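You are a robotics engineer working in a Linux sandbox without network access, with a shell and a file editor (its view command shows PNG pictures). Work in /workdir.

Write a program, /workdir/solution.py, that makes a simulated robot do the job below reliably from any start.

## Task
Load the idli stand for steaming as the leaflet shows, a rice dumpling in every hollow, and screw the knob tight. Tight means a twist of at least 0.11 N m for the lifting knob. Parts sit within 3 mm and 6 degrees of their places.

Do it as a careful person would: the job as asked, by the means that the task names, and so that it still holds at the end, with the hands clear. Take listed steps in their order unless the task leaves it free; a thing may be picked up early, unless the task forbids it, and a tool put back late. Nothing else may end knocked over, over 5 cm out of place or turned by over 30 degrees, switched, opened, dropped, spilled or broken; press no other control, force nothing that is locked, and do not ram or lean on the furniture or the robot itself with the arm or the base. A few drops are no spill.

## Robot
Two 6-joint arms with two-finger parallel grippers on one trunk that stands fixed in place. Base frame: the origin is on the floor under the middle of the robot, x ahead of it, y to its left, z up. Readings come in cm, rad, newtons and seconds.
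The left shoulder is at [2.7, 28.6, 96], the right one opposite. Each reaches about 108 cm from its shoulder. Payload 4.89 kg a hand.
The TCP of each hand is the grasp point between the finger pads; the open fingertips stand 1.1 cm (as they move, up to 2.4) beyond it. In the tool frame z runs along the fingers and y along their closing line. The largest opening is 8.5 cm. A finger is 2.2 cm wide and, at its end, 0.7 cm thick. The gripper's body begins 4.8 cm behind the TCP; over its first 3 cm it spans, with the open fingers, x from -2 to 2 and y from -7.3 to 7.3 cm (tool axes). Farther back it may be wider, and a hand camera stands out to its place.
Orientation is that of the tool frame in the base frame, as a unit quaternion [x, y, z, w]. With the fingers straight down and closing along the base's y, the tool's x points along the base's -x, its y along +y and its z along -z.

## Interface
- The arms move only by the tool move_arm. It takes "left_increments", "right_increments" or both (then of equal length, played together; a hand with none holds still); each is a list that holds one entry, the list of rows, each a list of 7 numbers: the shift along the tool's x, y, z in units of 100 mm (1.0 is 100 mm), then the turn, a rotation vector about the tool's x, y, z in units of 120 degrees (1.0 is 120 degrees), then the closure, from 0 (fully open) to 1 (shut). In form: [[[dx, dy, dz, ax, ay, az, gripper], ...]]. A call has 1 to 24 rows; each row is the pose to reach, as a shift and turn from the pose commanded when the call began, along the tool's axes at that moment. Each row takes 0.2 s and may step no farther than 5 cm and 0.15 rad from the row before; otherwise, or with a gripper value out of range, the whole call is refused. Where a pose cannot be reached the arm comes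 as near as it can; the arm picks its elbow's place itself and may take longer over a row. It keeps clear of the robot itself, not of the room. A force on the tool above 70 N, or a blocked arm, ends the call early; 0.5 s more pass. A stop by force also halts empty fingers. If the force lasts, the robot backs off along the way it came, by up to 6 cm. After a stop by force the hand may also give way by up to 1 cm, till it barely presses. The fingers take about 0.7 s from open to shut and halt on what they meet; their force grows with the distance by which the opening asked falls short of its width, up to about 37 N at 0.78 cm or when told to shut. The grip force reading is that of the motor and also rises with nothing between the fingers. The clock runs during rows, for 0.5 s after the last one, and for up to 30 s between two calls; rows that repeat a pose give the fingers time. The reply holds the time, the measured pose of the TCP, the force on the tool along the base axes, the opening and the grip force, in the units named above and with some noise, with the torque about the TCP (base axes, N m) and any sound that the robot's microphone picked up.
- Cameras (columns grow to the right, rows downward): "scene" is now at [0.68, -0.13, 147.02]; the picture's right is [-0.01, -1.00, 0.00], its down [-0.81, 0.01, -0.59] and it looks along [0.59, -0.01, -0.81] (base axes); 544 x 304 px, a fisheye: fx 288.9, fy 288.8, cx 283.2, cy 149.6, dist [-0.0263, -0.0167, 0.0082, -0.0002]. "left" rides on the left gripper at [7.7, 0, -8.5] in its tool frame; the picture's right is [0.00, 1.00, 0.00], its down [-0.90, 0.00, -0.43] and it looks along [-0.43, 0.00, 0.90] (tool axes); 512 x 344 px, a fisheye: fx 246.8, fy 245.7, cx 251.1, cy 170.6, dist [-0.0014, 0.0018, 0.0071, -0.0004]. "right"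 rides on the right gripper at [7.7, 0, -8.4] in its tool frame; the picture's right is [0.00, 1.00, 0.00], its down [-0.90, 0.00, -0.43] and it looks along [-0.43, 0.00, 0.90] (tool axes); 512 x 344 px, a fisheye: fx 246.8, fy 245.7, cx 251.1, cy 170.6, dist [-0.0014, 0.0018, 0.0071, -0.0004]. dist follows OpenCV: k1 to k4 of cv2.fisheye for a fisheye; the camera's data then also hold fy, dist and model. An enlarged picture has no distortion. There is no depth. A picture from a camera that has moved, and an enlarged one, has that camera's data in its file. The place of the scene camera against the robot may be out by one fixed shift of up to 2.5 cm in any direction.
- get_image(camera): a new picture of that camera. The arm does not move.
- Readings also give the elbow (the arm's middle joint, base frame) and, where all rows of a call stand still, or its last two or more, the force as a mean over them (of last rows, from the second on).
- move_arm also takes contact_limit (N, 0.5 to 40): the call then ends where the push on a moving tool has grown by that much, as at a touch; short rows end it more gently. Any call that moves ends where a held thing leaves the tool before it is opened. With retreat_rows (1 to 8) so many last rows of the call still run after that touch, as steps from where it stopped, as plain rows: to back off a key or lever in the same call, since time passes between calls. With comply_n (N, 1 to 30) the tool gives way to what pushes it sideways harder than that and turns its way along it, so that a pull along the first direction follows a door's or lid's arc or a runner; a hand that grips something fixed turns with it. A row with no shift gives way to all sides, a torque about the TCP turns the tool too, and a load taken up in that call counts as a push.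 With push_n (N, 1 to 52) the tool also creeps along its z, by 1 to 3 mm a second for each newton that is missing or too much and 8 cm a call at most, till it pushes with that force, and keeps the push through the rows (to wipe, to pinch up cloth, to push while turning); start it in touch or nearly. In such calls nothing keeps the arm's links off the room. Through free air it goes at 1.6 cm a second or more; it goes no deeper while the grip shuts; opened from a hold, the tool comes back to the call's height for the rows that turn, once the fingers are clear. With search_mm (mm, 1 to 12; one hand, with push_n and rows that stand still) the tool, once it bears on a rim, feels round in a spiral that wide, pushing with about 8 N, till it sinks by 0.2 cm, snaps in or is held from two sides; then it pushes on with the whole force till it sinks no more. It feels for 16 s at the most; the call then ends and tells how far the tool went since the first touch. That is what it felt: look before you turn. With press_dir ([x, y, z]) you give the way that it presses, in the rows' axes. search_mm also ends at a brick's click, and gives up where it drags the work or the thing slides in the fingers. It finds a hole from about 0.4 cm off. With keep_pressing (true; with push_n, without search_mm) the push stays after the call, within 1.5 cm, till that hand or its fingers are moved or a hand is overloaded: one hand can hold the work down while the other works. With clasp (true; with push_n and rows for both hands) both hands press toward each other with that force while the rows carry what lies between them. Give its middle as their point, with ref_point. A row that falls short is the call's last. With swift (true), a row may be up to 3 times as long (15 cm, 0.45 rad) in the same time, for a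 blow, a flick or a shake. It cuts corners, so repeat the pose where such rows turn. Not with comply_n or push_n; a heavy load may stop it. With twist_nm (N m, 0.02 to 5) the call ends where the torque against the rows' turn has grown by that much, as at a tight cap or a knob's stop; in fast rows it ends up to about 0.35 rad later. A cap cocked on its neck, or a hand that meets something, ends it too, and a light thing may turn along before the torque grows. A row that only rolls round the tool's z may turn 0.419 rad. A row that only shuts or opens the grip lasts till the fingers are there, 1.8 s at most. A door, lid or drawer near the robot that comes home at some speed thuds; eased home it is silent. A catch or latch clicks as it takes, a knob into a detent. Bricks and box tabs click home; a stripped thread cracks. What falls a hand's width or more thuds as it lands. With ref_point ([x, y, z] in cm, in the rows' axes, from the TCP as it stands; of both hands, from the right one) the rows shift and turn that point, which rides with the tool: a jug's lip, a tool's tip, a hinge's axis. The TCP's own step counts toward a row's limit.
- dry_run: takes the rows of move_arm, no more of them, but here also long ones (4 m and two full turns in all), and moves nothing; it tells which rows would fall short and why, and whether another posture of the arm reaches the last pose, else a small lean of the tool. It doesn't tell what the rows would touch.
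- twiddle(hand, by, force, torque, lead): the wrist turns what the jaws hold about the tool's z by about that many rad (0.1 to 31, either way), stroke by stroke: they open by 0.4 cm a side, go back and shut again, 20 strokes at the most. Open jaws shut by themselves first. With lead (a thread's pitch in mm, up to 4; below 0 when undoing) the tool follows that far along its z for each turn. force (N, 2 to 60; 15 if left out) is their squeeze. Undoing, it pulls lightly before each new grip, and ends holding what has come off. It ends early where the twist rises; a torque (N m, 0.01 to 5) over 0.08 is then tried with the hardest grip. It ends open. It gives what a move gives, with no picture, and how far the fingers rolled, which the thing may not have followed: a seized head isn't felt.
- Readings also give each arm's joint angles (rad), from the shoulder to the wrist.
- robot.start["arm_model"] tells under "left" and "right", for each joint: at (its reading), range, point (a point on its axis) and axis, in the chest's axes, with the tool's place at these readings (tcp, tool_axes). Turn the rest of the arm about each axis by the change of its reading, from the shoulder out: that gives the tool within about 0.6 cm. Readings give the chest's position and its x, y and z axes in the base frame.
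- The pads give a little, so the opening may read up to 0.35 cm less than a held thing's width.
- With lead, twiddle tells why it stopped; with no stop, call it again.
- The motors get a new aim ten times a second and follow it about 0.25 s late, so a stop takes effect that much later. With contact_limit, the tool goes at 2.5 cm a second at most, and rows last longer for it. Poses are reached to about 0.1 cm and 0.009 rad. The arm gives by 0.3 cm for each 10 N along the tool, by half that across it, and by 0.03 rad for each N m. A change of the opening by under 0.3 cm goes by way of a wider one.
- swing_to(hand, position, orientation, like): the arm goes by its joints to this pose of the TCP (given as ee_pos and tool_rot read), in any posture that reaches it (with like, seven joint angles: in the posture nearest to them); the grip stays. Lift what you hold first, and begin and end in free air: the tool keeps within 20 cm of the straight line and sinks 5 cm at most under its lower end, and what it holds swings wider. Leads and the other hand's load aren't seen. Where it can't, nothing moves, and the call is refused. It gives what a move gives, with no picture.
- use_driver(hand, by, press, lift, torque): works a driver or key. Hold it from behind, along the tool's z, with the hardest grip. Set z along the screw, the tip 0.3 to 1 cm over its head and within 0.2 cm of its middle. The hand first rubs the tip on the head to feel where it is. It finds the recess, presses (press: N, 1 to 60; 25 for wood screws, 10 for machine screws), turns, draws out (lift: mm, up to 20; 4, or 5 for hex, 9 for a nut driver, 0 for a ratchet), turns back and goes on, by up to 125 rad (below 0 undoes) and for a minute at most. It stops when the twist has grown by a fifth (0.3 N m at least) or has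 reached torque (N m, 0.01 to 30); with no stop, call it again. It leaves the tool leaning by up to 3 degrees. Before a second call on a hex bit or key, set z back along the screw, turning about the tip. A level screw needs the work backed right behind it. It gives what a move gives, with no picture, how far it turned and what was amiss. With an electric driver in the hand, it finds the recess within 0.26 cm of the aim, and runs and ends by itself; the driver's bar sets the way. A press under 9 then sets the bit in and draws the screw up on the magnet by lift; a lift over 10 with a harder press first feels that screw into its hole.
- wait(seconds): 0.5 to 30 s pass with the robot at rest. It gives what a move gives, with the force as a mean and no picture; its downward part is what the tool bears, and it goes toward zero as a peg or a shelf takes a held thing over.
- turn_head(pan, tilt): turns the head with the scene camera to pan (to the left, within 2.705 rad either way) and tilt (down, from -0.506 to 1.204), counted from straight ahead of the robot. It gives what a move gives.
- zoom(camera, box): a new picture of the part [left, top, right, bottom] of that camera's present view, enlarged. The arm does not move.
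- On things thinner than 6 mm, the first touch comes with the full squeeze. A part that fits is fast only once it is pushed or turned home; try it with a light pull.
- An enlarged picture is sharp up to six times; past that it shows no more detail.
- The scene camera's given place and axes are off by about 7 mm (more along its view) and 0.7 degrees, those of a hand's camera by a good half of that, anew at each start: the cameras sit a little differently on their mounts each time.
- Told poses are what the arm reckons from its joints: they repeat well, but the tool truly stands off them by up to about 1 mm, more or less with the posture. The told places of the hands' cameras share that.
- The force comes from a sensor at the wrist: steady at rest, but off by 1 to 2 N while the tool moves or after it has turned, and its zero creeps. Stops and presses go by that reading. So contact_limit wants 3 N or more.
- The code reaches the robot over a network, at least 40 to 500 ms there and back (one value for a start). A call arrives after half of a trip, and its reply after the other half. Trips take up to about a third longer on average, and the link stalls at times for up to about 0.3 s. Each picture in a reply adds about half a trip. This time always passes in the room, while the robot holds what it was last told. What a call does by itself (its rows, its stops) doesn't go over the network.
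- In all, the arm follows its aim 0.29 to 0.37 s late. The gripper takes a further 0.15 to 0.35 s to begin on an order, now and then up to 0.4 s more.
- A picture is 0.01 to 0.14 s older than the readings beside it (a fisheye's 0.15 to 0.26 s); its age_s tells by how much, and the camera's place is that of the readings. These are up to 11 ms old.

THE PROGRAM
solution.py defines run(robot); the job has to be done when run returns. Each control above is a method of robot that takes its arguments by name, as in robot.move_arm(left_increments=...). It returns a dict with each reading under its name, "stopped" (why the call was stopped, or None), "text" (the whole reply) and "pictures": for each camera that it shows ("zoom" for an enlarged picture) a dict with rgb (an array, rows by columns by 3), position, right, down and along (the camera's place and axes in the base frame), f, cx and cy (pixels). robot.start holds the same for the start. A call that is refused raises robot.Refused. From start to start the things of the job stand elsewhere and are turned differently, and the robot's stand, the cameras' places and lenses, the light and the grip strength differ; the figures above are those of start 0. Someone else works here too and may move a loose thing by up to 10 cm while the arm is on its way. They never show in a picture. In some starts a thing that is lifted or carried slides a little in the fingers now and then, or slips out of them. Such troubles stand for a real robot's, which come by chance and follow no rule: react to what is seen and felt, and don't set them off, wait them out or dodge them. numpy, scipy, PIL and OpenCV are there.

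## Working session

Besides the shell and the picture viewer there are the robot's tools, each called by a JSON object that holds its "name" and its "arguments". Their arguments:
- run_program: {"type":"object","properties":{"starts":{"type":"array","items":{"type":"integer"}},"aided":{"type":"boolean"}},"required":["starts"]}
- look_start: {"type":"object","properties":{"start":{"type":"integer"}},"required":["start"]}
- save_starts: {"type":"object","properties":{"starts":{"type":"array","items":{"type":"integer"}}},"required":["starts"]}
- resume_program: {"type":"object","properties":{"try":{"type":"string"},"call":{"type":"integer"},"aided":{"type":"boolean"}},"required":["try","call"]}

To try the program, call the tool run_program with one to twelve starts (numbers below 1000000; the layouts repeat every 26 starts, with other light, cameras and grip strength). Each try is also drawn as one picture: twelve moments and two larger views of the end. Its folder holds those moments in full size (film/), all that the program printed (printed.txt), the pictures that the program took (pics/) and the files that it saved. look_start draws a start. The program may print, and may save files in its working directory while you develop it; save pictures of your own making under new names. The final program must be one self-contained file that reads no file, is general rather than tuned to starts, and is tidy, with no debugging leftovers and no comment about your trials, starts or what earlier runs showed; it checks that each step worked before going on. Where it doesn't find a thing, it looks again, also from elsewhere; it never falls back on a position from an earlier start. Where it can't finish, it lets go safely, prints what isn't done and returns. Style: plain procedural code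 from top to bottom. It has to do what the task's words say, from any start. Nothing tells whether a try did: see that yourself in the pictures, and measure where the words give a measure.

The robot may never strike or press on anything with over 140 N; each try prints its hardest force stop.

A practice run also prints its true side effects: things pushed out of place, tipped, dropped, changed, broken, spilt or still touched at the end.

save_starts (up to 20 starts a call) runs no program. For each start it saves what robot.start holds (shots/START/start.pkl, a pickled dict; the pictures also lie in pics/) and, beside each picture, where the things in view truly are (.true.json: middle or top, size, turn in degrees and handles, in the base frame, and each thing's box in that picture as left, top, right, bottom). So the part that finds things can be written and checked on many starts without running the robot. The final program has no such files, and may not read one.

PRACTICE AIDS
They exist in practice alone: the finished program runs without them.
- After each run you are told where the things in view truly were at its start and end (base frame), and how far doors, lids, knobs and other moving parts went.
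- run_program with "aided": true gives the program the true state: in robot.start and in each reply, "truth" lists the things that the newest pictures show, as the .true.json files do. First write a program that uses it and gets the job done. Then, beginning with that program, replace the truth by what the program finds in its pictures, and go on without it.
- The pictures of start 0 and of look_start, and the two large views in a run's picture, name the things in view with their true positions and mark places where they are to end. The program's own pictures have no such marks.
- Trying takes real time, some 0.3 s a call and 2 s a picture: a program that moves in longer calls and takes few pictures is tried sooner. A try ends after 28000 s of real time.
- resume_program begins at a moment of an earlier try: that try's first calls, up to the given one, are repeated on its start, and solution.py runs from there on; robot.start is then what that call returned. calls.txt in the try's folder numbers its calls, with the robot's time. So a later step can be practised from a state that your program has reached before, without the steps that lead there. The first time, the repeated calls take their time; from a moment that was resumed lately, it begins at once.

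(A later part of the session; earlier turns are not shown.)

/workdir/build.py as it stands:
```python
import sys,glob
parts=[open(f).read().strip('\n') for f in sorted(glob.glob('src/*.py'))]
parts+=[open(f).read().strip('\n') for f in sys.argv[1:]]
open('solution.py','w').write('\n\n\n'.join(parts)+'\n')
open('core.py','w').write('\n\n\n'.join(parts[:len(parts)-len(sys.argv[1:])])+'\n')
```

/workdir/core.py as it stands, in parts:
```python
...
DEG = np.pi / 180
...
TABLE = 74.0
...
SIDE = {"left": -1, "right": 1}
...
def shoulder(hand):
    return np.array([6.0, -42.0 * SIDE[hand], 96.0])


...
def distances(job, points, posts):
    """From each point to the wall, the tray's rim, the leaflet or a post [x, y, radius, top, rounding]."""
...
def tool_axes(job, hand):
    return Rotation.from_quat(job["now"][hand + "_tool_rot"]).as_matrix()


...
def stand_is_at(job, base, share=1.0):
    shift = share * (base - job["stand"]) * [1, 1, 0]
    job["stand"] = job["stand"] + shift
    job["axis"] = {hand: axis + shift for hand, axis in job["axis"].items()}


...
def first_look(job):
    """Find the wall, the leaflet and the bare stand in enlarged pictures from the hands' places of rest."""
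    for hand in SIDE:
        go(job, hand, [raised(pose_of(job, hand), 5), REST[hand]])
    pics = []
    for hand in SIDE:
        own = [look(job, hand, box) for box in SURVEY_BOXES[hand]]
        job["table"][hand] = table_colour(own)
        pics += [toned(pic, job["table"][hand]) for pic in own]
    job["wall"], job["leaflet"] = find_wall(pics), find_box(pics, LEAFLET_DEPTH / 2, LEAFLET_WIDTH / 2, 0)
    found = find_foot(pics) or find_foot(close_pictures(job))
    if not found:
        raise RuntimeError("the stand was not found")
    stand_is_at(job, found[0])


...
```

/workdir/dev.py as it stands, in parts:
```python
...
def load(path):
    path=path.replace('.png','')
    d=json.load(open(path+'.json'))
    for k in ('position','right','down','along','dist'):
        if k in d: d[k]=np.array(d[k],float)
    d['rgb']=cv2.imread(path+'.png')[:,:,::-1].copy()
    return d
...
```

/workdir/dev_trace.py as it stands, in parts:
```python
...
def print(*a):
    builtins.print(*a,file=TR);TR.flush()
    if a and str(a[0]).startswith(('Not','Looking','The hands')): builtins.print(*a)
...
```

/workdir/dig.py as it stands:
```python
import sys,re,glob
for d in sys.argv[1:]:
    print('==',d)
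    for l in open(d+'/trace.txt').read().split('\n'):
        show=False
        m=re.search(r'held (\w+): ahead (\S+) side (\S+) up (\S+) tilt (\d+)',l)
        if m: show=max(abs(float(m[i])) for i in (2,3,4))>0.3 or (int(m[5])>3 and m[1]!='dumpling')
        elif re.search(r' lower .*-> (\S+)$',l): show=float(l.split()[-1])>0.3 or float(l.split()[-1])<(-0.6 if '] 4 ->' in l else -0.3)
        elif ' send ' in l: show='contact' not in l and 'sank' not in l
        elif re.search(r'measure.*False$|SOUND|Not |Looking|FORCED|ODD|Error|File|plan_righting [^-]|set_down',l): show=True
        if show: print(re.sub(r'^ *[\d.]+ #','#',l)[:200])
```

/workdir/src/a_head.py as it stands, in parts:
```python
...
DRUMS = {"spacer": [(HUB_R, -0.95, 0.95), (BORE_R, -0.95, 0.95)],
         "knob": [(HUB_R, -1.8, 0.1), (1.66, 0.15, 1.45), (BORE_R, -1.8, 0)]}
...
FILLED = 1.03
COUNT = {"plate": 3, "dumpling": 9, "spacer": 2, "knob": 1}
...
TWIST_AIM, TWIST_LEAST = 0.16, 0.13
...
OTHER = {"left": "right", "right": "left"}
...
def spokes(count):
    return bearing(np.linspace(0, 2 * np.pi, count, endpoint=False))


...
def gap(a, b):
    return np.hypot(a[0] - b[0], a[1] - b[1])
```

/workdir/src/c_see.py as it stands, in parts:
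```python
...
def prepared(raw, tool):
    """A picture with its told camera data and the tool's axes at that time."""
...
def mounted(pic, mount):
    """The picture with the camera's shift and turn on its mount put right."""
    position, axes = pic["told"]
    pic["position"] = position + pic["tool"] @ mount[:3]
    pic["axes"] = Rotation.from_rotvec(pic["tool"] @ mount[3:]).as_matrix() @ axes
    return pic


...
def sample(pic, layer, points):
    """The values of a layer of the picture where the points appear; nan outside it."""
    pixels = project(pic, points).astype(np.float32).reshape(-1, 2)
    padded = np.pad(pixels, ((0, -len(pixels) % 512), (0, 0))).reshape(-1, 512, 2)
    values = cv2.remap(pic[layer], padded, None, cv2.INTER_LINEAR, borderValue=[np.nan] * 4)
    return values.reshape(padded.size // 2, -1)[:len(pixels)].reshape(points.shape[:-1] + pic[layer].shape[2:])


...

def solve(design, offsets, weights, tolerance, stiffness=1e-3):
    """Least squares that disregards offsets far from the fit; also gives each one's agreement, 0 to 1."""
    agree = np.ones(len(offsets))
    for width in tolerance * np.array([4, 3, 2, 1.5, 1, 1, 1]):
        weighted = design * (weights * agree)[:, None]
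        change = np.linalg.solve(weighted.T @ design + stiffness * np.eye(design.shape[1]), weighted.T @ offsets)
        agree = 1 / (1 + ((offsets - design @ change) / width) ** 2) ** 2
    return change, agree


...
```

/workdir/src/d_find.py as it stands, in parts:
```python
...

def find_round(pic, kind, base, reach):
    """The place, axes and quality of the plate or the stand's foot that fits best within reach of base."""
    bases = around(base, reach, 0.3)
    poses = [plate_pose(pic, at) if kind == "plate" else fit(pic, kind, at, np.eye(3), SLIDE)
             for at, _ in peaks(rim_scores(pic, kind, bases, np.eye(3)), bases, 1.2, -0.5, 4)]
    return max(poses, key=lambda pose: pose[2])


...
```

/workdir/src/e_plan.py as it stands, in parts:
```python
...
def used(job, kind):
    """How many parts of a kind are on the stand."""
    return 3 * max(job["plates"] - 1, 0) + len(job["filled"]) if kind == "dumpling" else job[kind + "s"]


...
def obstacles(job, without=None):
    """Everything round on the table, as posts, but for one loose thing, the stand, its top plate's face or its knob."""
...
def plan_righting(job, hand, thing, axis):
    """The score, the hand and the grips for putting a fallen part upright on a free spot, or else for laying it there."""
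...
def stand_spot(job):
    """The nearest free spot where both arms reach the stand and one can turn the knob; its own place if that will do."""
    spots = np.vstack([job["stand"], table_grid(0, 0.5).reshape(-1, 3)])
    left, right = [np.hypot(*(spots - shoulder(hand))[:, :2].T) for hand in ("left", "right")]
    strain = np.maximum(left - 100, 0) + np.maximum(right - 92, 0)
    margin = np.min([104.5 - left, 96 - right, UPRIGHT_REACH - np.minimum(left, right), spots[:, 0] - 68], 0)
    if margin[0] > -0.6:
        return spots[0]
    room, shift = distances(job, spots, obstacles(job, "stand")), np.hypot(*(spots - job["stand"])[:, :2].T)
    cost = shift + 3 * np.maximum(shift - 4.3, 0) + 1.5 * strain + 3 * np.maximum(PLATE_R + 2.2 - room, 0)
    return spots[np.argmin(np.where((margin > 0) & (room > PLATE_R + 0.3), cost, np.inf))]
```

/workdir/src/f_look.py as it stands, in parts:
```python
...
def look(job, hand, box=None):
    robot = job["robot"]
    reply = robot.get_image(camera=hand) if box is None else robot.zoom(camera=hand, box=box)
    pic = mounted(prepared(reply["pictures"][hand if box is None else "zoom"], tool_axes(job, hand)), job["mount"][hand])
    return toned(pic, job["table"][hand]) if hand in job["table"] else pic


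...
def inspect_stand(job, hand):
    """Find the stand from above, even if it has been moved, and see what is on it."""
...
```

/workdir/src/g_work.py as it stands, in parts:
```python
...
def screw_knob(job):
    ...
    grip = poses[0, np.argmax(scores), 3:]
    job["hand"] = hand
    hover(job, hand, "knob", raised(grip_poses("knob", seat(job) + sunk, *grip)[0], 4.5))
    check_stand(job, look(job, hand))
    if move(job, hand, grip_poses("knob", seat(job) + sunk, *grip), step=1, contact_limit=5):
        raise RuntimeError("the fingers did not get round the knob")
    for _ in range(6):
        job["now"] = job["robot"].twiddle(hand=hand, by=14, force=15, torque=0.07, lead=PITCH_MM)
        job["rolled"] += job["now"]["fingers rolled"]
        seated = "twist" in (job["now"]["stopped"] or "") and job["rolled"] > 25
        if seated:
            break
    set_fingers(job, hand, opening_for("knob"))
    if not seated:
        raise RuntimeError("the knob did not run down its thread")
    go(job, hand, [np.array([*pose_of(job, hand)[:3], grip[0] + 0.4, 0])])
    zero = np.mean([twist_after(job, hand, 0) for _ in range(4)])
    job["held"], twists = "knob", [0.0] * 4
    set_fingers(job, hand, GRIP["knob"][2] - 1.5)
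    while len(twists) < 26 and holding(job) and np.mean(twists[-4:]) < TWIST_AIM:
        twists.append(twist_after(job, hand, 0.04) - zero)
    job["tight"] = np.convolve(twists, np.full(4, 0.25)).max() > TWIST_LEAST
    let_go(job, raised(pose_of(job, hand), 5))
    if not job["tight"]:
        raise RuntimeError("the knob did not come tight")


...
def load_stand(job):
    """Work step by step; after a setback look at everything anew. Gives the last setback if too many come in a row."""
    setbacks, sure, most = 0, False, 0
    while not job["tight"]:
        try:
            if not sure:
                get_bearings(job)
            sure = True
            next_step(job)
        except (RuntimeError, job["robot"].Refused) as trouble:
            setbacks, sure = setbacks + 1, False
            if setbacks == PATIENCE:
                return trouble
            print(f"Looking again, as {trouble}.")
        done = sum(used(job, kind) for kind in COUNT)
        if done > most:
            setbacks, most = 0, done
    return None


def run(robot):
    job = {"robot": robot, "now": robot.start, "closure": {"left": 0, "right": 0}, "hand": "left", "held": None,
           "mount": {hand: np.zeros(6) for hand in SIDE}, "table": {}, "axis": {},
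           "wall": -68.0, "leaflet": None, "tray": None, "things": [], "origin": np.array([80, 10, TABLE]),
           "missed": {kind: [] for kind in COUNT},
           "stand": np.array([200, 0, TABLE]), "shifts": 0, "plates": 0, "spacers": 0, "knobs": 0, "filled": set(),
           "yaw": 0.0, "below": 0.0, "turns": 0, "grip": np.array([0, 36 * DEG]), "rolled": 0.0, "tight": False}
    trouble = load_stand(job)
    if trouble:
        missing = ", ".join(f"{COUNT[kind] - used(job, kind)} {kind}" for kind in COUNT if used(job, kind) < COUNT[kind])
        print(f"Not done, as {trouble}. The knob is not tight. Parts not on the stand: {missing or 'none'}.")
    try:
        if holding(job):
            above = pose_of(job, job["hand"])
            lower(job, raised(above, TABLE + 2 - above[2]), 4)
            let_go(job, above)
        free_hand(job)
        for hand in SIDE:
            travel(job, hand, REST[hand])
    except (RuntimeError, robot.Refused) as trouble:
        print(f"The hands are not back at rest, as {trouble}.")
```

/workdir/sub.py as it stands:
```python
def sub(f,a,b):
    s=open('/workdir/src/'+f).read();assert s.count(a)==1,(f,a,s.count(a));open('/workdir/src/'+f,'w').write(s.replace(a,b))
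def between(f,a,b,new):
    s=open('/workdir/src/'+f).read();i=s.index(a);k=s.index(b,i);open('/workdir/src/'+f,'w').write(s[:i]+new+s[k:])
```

```bash
cd /workdir; cp -r src /tmp/src_v25; python3 dig.py runs/034_start70 | tail -22 | cut -c1-170; grep "LEAN\|find_leaning\|plan_lifting\|stopped" runs/034_start70/trace.txt | tail -12 | cut -c1-170;  python3 dig.py runs/034_start69 | sed -n '/FORCED SLIP knob/,$p' | cut -c1-170; grep "examine\|resting_pose\|plan_righting" runs/034_start69/trace.txt | tail -22 | cut -c1-120
```

```text
   ODD ['plate [83.6, -1.9, 76.1] tilt 12']
#240 lower [73.9 26.1 78.09 h37 l32] 4 -> 0.76
#242 set_down  -> None
FORCED SLIP dumpling [82.5 -15.9 93.33 h9 l22] stand [ 87.52 -14.78  74.  ]
Looking again, as the dumpling slipped out of the fingers.
FORCED SLIP dumpling [82.7 -16.0 93.40 h9 l22] stand [ 87.45 -14.78  74.  ]
Looking again, as the dumpling slipped out of the fingers.
#415 lower [87.3 -14.8 85.94 h10 l27] -> 4.58
FORCED SLIP plate [86.8 -14.3 94.44 h-42 l36] stand [ 87.47 -14.79  74.  ]
Looking again, as the plate slipped out of the fingers.
   ODD ['plate [90.3, 4.6, 75.4] tilt 180']
Looking again, as the fingers did not get hold of the plate.
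   ODD ['plate [90.3, 4.5, 75.4] tilt 180']
Looking again, as the fingers did not get hold of the plate.
   ODD ['plate [90.3, 4.5, 75.4] tilt 180']
Looking again, as the fingers did not get hold of the plate.
   ODD ['plate [90.4, 4.5, 75.4] tilt 180']
Looking again, as the fingers did not get hold of the plate.
Looking again, as the fingers did not get hold of the plate.
   ODD ['plate [90.4, 4.4, 75.4] tilt 180']
Looking again, as the fingers did not get hold of the plate.
Not done, as the fingers did not get hold of the plate. The knob is not tight. Parts not on the stand: 1 plate, 3 dumpling, 1 knob.
1019.6 #497 find_leaning [90.2  4.8 74. ] -> [90.42  4.59 74.26] (yaw 11.4 tilt 0.9) 0.53
1033.1 #502 send left -> stopped in row 6 (left hand): contact
1089.9 #533 find_leaning [90.2  4.8 74. ] -> [90.4   4.66 74.29] (yaw 11.7 tilt 0.9) 0.53
1102.8 #538 send left -> stopped in row 6 (left hand): contact
1159.8 #569 find_leaning [90.2  4.8 74. ] -> [90.46  4.6  74.28] (yaw 11.3 tilt 0.8) 0.53
1174.0 #574 send left -> stopped in row 7 (left hand): contact
1233.0 #605 find_leaning [90.2  4.8 74. ] -> [90.5   4.62 74.28] (yaw 11.3 tilt 0.9) 0.55
1247.1 #610 send left -> stopped in row 7 (left hand): contact
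1304.3 #641 find_leaning [90.2  4.8 74. ] -> [90.52  4.51 74.26] (yaw 11.3 tilt 0.8) 0.54
1318.3 #646 send left -> stopped in row 6 (left hand): contact
1377.4 #678 find_leaning [90.2  4.8 74. ] -> [90.54  4.74 74.27] (yaw 11.4 tilt 1.0) 0.54
1390.7 #683 send left -> stopped in row 7 (left hand): contact
FORCED SLIP knob [86.6 -24.8 93.57 h3 l15] stand [ 86.86 -24.8   74.  ]
Looking again, as the knob slipped out of the fingers.
   ODD ['knob [93.5, -23.6, 87.9] tilt 179 UNSEEN']
Looking again, as no knob was found where a hand can take it.
   ODD ['knob [93.5, -23.6, 87.9] tilt 179 UNSEEN']
Looking again, as no knob was found where a hand can take it.
   ODD ['knob [93.5, -23.6, 87.9] tilt 179 UNSEEN']
Looking again, as no knob was found where a hand can take it.
   ODD ['knob [93.5, -23.6, 87.9] tilt 179 UNSEEN']
Looking again, as no knob was found where a hand can take it.
   ODD ['knob [93.5, -23.6, 87.9] tilt 179 UNSEEN']
#509 measure q0.27 [ 81.3 -32.1  74. ] -> False
Looking again, as the knob is not where it was seen.
   ODD ['knob [102.7, -41.5, 75.7] tilt 90']
   plan_righting 1.35 right [102.0 -41.7 76.74 h18 l20] [66.7 -60.6 76.74 h-150 l20]
   plan_righting 1.65 right [66.6 -60.7 76.74 h30 l-20] [66.8 -24.0 76.74 h0 l-20]
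   plan_righting 2.98 right [64.5 -24.1 76.60 h0 l45] [67.6 -17.6 76.60 h15 l-45]
   plan_righting 2.86 left [64.5 -24.1 76.60 h0 l45] [67.6 10.6 76.60 h-15 l-45]
#588 lower [67.6 -17.6 76.60 h15 l-45] 3 -> 0.88
   plan_righting -17.99 right [101.9 -9.8 76.74 h-6 l30] [66.4 -60.6 76.71 h-135 l15]
   plan_righting -45.74 left [104.4 -10.0 76.71 h-6 l-35] [64.6 11.4 76.67 h-15 l40]
1059.9 #497 resting_pose knob -> 0.42 [102.25 -20.7   74.  ] [0.96 0.   0.29]
1059.9 #497 examine [ 99.9 -24.3  74. ] -> None
1076.8 #506 resting_pose knob -> 0.63 [103.05  -9.7   74.  ] [ 0.94 -0.2   0.29]
1076.8 #506 examine [103.05  -9.7   74.  ] -> [ 0.94 -0.2   0.29]
   plan_righting -19.16 right [101.8 -9.4 76.71 h-12 l35] [66.7 -60.6 76.74 h-150 l20]
   plan_righting -45.73 left [104.3 -10.0 76.71 h-12 l-35] [64.6 11.4 76.67 h-15 l40]
1150.2 #541 resting_pose knob -> 0.75 [102.75 -41.5   74.  ] [0.95 0.31 0.  ]
1150.2 #541 examine [102.75 -41.5   74.  ] -> [0.95 0.31 0.  ]
   plan_righting 1.35 right [102.0 -41.7 76.74 h18 l20] [66.7 -60.6 76.74 h-150 l20]
   plan_righting -45.81 left [104.3 -41.0 76.60 h18 l-45] [64.4 11.4 76.60 h-15 l45]
1197.3 #561 resting_pose knob -> 0.66 [ 65.95 -61.05  74.  ] [-0.87 -0.5   0.  ]
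1197.3 #561 examine [ 65.95 -61.05  74.  ] -> [-0.87 -0.5   0.  ]
   plan_righting 1.65 right [66.6 -60.7 76.74 h30 l-20] [66.8 -24.0 76.74 h0 l-20]
   plan_righting -45.92 left [64.4 -61.9 76.52 h30 l50] [67.4 10.6 76.67 h-15 l-40]
1242.7 #580 resting_pose knob -> 0.77 [ 66.1 -24.1  74. ] [-1.  0.  0.]
1242.7 #580 examine [ 66.1 -24.1  74. ] -> [-1.  0.  0.]
   plan_righting 2.98 right [64.5 -24.1 76.60 h0 l45] [67.6 -17.6 76.60 h15 l-45]
   plan_righting 2.86 left [64.5 -24.1 76.60 h0 l45] [67.6 10.6 76.60 h-15 l-45]
1287.6 #599 resting_pose knob -> 0.82 [ 66.6  -17.75  74.  ] [0. 0. 1.]
1287.6 #599 examine [ 66.6  -17.75  74.  ] -> [0. 0. 1.]
```

```bash
cd /workdir && python3 - <<'EOF'
import glob,re,pickle,numpy as np
from core import *
for d in sorted(glob.glob('runs/0[123]*_start*')):
    try: T=open(d+'/trace.txt').read().split('\n');L=pickle.load(open(d+'/log.pkl','rb'))
    except Exception: continue
    if int(d[5:8])<19 or d[5:8] in('024',): continue
    for i,l in enumerate(T):
        if 'slipped' in l and l.startswith('Looking') and not any('FORCED SLIP' in x for x in T[i-2:i]):
            th=[x for x in T[:i] if 'take_hold' in x][-1];m=re.match(r' *([\d.]+) #(\d+) take_hold \w+ (\w+) \[(\S+) (\S+)',th)
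            n=int(m[2]);nxt=[e for e in L if e['n']>n][0]
            calls=open(d+'/calls.txt').read().split('\n');ts=[c.split()[1] for c in calls if c and n<=int(c.split()[0])<=n+4]
            st=[x for x in T[i-2:i] if 'left the tool' in x]
            print(d[5:],m[3],'pl',nxt['job']['plates'],'from',m[4],m[5],'stand',np.round(nxt['job']['stand'][:2]),'times',ts,st and (st[0].split()[1],st[0].split()[8]), 'next',nxt['tag'],nxt['n']-n)
EOF
```

```text
019_start0 plate pl 1 from 94.8 1.2 stand [ 78. -13.] times ['250.9', '252.5', '255.2', '257.2', '258.7'] ('#121', '10') next inspect_stand 7
023_start23 plate pl 2 from 72.8 22.4 stand [ 89. -14.] times ['473.8', '475.5', '478.6', '480.6', '482.0'] ('#216', '12') next inspect_stand 7
023_start25 plate pl 2 from 69.6 30.5 stand [83. -2.] times ['450.1', '451.6', '453.3', '455.2', '458.9'] [] next inspect_stand 6
023_start55 plate pl 1 from 88.6 2.9 stand [ 78. -16.] times ['242.2', '243.7', '245.5', '247.4', '252.0'] [] next inspect_stand 6
023_start55 spacer pl 2 from 78.1 -60.5 stand [ 78. -16.] times ['413.2', '414.8', '417.3', '419.2', '420.6'] ('#210', '10') next inspect_stand 6
026_start55 spacer pl 1 from 101.2 -29.5 stand [ 78. -17.] times ['557.3', '559.3', '561.1', '563.1', '566.2'] ('#292', '4') next inspect_stand 5
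026_start55 spacer pl 1 from 101.5 -32.2 stand [ 78. -17.] times ['640.0', '641.6', '643.4', '645.5', '648.7'] [] next inspect_stand 5
029_start62 spacer pl 1 from 81.2 -21.9 stand [84. -9.] times ['429.5', '431.0', '432.8', '435.0', '437.2'] [] next inspect_stand 5
029_start62 plate pl 1 from 79.4 -19.4 stand [84. -9.] times ['839.4', '841.4', '843.2', '845.0', '848.8'] ('#410', '8') next inspect_stand 5
033_start64 plate pl 0 from 70.6 9.8 stand [ 73. -22.] times ['83.5', '85.1', '86.9', '88.9', '92.7'] [] next inspect_stand 6
033_start65 plate pl 0 from 69.1 -14.3 stand [ 86. -15.] times ['129.2', '130.7', '132.4', '134.2', '138.5'] [] next inspect_stand 6
034_start70 plate pl 0 from 74.9 4.4 stand [ 88. -15.] times ['80.8', '82.9', '84.9', '86.9', '90.9'] ('#47', '4') next inspect_stand 6
```

```bash
cd /workdir && python3 build.py && awk 'length>120{print FILENAME":"FNR": "$0}' src/*.py
```

```text
src/a_head.py:41: # The parts that can fall over, as cylinders about their middles (radius, from, to), and their tilts and heights at rest.
src/c_see.py:111:             design.append(np.column_stack([-ways @ pic["tool"], -levers @ pic["tool"], ways[:, :2], np.ones(len(ways))]))
src/c_see.py:155:         points += [low * axis + radius * out, high * axis + radius * out, line + radius * across, line - radius * across]
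src/c_see.py:160:     hidden = np.any([(off < radius - 0.03) & (along > low) & (along < high) for radius, low, high in DRUMS[kind]], (0, 2))
src/c_see.py:173:                 inner, outer = [np.sqrt(sample(pic, "rgb", centres[:, None] + points + step * ways)) for step in (-0.1, 0.1)]
src/d_find.py:57:     inner, outer = [np.sqrt(sample(pic, "rgb", bases[:, None] + ((radius + step) * spokes(40) + [0, 0, height]) @ axes.T))
src/e_plan.py:114:     return poses, np.where(scores > 0, scores, 5 * scores - 2) - 0.15 * np.abs(poses[:, 3] - straight) - 0.3 * poses[:, 4] ** 2
src/e_plan.py:118:     """The score, the hand and the grips for putting a fallen part upright on a free spot, or else for laying it there."""
src/e_plan.py:125:     merits = np.minimum(distances(job, spots, obstacles(job, thing)), 8) - 0.15 * np.hypot(*(spots - shoulder(hand))[:, :2].T)
src/e_plan.py:177:     """The nearest free spot where both arms reach the stand and one can turn the knob; its own place if that will do."""
src/f_look.py:6:     pic = mounted(prepared(reply["pictures"][hand if box is None else "zoom"], tool_axes(job, hand)), job["mount"][hand])
src/f_look.py:242:                 job["filled"] = {*job["filled"], *np.flatnonzero(mean > FILLED)} - {*np.flatnonzero(mean < FILLED - 0.1)}
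src/g_work.py:116:         score, hand, pick, put = max((plan_righting(job, hand, thing, axis) for hand in job["axis"]), key=lambda plan: plan[0])
src/g_work.py:313:         hands = [hand for hand in ("right", "left") if hand in job["axis"] and not (job["held"] and hand == job["hand"])]
src/g_work.py:380:         missing = ", ".join(f"{COUNT[kind] - used(job, kind)} {kind}" for kind in COUNT if used(job, kind) < COUNT[kind])
```

```bash
cd /workdir && python3 - <<'EOF'
from sub import *
sub('a_head.py','# The parts that can fall over, as cylinders about their middles (radius, from, to), and their tilts and heights at rest.','# The parts that can fall over, as cylinders about their middles (radius, from, to), and how they rest (tilt, height).')
sub('c_see.py','''            design.append(np.column_stack([-ways @ pic["tool"], -levers @ pic["tool"], ways[:, :2], np.ones(len(ways))]))
''','''            by_mount = -np.hstack([ways @ pic["tool"], levers @ pic["tool"]])
            design.append(np.column_stack([by_mount, ways[:, :2], np.ones(len(ways))]))
''')
sub('c_see.py','''        points += [low * axis + radius * out, high * axis + radius * out, line + radius * across, line - radius * across]
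''','''        points += [end * axis + radius * out for end in (low, high)] + [line + radius * across, line - radius * across]
''')
sub('c_see.py','''    hidden = np.any([(off < radius - 0.03) & (along > low) & (along < high) for radius, low, high in DRUMS[kind]], (0, 2))
''','''    inside = [(off < radius - 0.03) & (along > low) & (along < high) for radius, low, high in DRUMS[kind]]
    hidden = np.any(inside, (0, 2))
''')
sub('c_see.py','''                inner, outer = [np.sqrt(sample(pic, "rgb", centres[:, None] + points + step * ways)) for step in (-0.1, 0.1)]
                scores += np.nan_to_num(np.minimum(np.linalg.norm(outer - inner, axis=2) / 2.5, 1)).mean(1) / len(pics)
''','''                scores += edge_scores(pic, centres[:, None] + points, 0.1 * ways, 2.5) / len(pics)
''')
sub('c_see.py','def solve(','''def edge_scores(pic, outlines, steps, enough):
    """For each outline, how much the colour changes across it, from 0 to 1."""
    inner, outer = [np.sqrt(sample(pic, "rgb", outlines + side * steps)) for side in (-1, 1)]
    return np.nan_to_num(np.minimum(np.linalg.norm(outer - inner, axis=2) / enough, 1)).mean(1)


def solve(''')
between('d_find.py','    inner, outer = [np.sqrt(sample(pic, "rgb", bases[:, None]','\n\ndef find_round','''    out = spokes(40) @ axes.T
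    return edge_scores(pic, bases[:, None] + radius * out + height * axes[:, 2], 0.3 * out, 2)
''')
sub('e_plan.py','''    return poses, np.where(scores > 0, scores, 5 * scores - 2) - 0.15 * np.abs(poses[:, 3] - straight) - 0.3 * poses[:, 4] ** 2
''','''    dislike = 0.15 * np.abs(poses[:, 3] - straight) + 0.3 * poses[:, 4] ** 2
    return poses, np.where(scores > 0, scores, 5 * scores - 2) - dislike
''')
sub('e_plan.py','The score, the hand and the grips for putting a fallen part upright on a free spot, or else for laying it there.','The score, the hand and the grips for putting a fallen part upright on a free spot, or else laying it there.')
sub('e_plan.py','''    merits = np.minimum(distances(job, spots, obstacles(job, thing)), 8) - 0.15 * np.hypot(*(spots - shoulder(hand))[:, :2].T)
''','''    merits = np.minimum(distances(job, spots, obstacles(job, thing)), 8) - 0.15 * gap(spots.T, shoulder(hand))
''')
sub('e_plan.py','The nearest free spot where both arms reach the stand and one can turn the knob; its own place if that will do.','The nearest free spot where both arms reach the stand and one can turn the knob; at best its own place.')
sub('e_plan.py','left, right = [np.hypot(*(spots - shoulder(hand))[:, :2].T) for hand','left, right = [gap(spots.T, shoulder(hand)) for hand')
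sub('e_plan.py','np.hypot(*(spots - job["stand"])[:, :2].T)','gap(spots.T, job["stand"])')
sub('f_look.py','''    robot = job["robot"]
    reply = robot.get_image(camera=hand) if box is None else robot.zoom(camera=hand, box=box)
    pic = mounted(prepared(reply["pictures"][hand if box is None else "zoom"], tool_axes(job, hand)), job["mount"][hand])
''','''    """A picture from a hand's camera, whole or a box of it enlarged."""
    if box is None:
        raw = job["robot"].get_image(camera=hand)["pictures"][hand]
    else:
        raw = job["robot"].zoom(camera=hand, box=box)["pictures"]["zoom"]
    pic = mounted(prepared(raw, tool_axes(job, hand)), job["mount"][hand])
''')
sub('f_look.py','''                job["filled"] = {*job["filled"], *np.flatnonzero(mean > FILLED)} - {*np.flatnonzero(mean < FILLED - 0.1)}
''','''                job["filled"] |= set(np.flatnonzero(mean > FILLED))
                job["filled"] -= set(np.flatnonzero(mean < FILLED - 0.1))
''')
sub('g_work.py','''        score, hand, pick, put = max((plan_righting(job, hand, thing, axis) for hand in job["axis"]), key=lambda plan: plan[0])
''','''        plans = [plan_righting(job, hand, thing, axis) for hand in job["axis"]]
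        score, hand, pick, put = max(plans, key=lambda plan: plan[0])
''')
sub('g_work.py','''        hands = [hand for hand in ("right", "left") if hand in job["axis"] and not (job["held"] and hand == job["hand"])]
        inspect_stand(job, hands[0])
''','''        inspect_stand(job, OTHER[job["hand"]] if job["held"] else "right")
''')
sub('g_work.py','''        missing = ", ".join(f"{COUNT[kind] - used(job, kind)} {kind}" for kind in COUNT if used(job, kind) < COUNT[kind])
        print(f"Not done, as {trouble}. The knob is not tight. Parts not on the stand: {missing or 'none'}.")
''','''        tally = ", ".join(f"{used(job, kind)} of {COUNT[kind]} {kind}s" for kind in COUNT)
        print(f"Not done, as {trouble}. The knob is not tight, and the stand holds {tally}.")
    else:
        print(f"The stand is loaded, and the knob took a twist of {job['twist']:.2f} N m.")
''')
sub('g_work.py','''    job["tight"] = np.convolve(twists, np.full(4, 0.25)).max() > TWIST_LEAST
''','''    job["twist"] = np.convolve(twists, np.full(4, 0.25)).max()
''')
sub('g_work.py','    if not job["tight"]:\n','    if job["twist"] < TWIST_LEAST:\n')
sub('g_work.py','    while not job["tight"]:\n','    while job["twist"] < TWIST_LEAST:\n')
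sub('g_work.py','"rolled": 0.0, "tight": False}','"rolled": 0.0, "twist": 0.0}')
sub('g_work.py','job["rolled"] += job["now"]["fingers rolled"]','job["rolled"] += job["now"].get("fingers rolled", 0)')
EOF
python3 build.py && python3 lint.py | grep -v shadows; sed -n '/^def free_hand/,$p' src/g_work.py
```

```text
unused set() long [] lines 1465
def free_hand(job):
    """Open a hand that has lost its load, and draw it up clear of the rod."""
    hand = job["hand"]
    if job["held"] and not holding(job):
        set_fingers(job, hand, opening_for(job["held"]))
        job["held"] = None
    pose = pose_of(job, hand)
    if pose[2] < TABLE + ROD_H + 7:
        move(job, hand, [raised(pose, TABLE + ROD_H + 7 - pose[2])])


def get_bearings(job):
    """Find the stand and everything loose, at the start and after any setback."""
    free_hand(job)
    if job["axis"]:
        inspect_stand(job, OTHER[job["hand"]] if job["held"] else "right")
    else:
        first_look(job)
        calibrate(job, "right")
    if job["held"]:
        set_down(job)
    kind = next_part(job)
    for _ in range(3 if kind else 0):
        take_stock(job, close_pictures(job))
        leaning = [thing for thing in job["things"] if thing["kind"] == "plate" and thing["base"][2] > TABLE + 0.01]
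        if not leaning:
            break
        lay_flat(job, max(leaning, key=lambda thing: thing["base"][2]))
    if kind in RESTS:
        loose = COUNT[kind] - used(job, kind)
        for thing in job["things"]:
            if thing["kind"] == kind and loose:
                loose -= stand_up(job, thing)


def next_step(job):
    spot, kind = stand_spot(job), next_part(job)
    if kind and gap(spot, job["stand"]) > 0 and job["shifts"] < 4:
        job["shifts"] += 1
        shift_stand(job, spot)
    elif "left" not in job["axis"]:
        calibrate(job, "left")
    elif askew(job):
        turn_plate(job)
    elif kind == "dumpling":
        fill_hollow(job)
    elif kind:
        thread(job, kind)
    else:
        screw_knob(job)


def load_stand(job):
    """Work step by step; after a setback look at everything anew. Gives the last setback if too many come in a row."""
    setbacks, sure, most = 0, False, 0
    while job["twist"] < TWIST_LEAST:
        try:
            if not sure:
                get_bearings(job)
            sure = True
            next_step(job)
        except (RuntimeError, job["robot"].Refused) as trouble:
            setbacks, sure = setbacks + 1, False
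            if setbacks == PATIENCE:
                return trouble
            print(f"Looking again, as {trouble}.")
        done = sum(used(job, kind) for kind in COUNT)
        if done > most:
            setbacks, most = 0, done
    return None


def run(robot):
    job = {"robot": robot, "now": robot.start, "closure": {"left": 0, "right": 0}, "hand": "left", "held": None,
           "mount": {hand: np.zeros(6) for hand in SIDE}, "table": {}, "axis": {},
           "wall": -68.0, "leaflet": None, "tray": None, "things": [], "origin": np.array([80, 10, TABLE]),
           "missed": {kind: [] for kind in COUNT},
           "stand": np.array([200, 0, TABLE]), "shifts": 0, "plates": 0, "spacers": 0, "knobs": 0, "filled": set(),
           "yaw": 0.0, "below": 0.0, "turns": 0, "grip": np.array([0, 36 * DEG]), "rolled": 0.0, "twist": 0.0}
    trouble = load_stand(job)
    if trouble:
        tally = ", ".join(f"{used(job, kind)} of {COUNT[kind]} {kind}s" for kind in COUNT)
        print(f"Not done, as {trouble}. The knob is not tight, and the stand holds {tally}.")
    else:
        print(f"The stand is loaded, and the knob took a twist of {job['twist']:.2f} N m.")
    try:
        if holding(job):
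            above = pose_of(job, job["hand"])
            lower(job, raised(above, TABLE + 2 - above[2]), 4)
            let_go(job, above)
        free_hand(job)
        for hand in SIDE:
            travel(job, hand, REST[hand])
    except (RuntimeError, robot.Refused) as trouble:
        print(f"The hands are not back at rest, as {trouble}.")
```

```bash
cd /workdir && python3 - <<'EOF'
from sub import *
sub('f_look.py','''    stand_is_at(job, found[0])
''','''    job["stand"] = job["origin"] = found[0]
''')
between('g_work.py','    job = {"robot": robot','    trouble = load_stand','''    job = {
        # The robot: its last readings, what it holds and where that came from.
        "robot": robot, "now": robot.start, "closure": {"left": 0, "right": 0},
        "hand": "left", "held": None, "origin": None,
        # For each hand's camera: how it sits, the table's colour and the stand's axis as it sees them.
        "mount": {hand: np.zeros(6) for hand in SIDE}, "table": {}, "axis": {},
        # The room. Until they are seen, the wall counts as near and the stand as far out of the way.
        "wall": -68.0, "stand": np.array([200, 0, TABLE]), "leaflet": None, "tray": None,
        "things": [], "missed": {kind: [] for kind in COUNT},
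        # The work so far: the parts on the stand, the turn of its top plate and of those below, the knob.
        "shifts": 0, "plates": 0, "spacers": 0, "knobs": 0, "filled": set(),
        "yaw": 0.0, "below": 0.0, "turns": 0, "grip": np.array([0, 36 * DEG]), "rolled": 0.0, "twist": 0.0}
''')
EOF
python3 build.py && python3 lint.py | grep -v shadows; cmp solution.py core.py && cp -r src /tmp/src_v26
```

```text
unused set() long [] lines 1471
```

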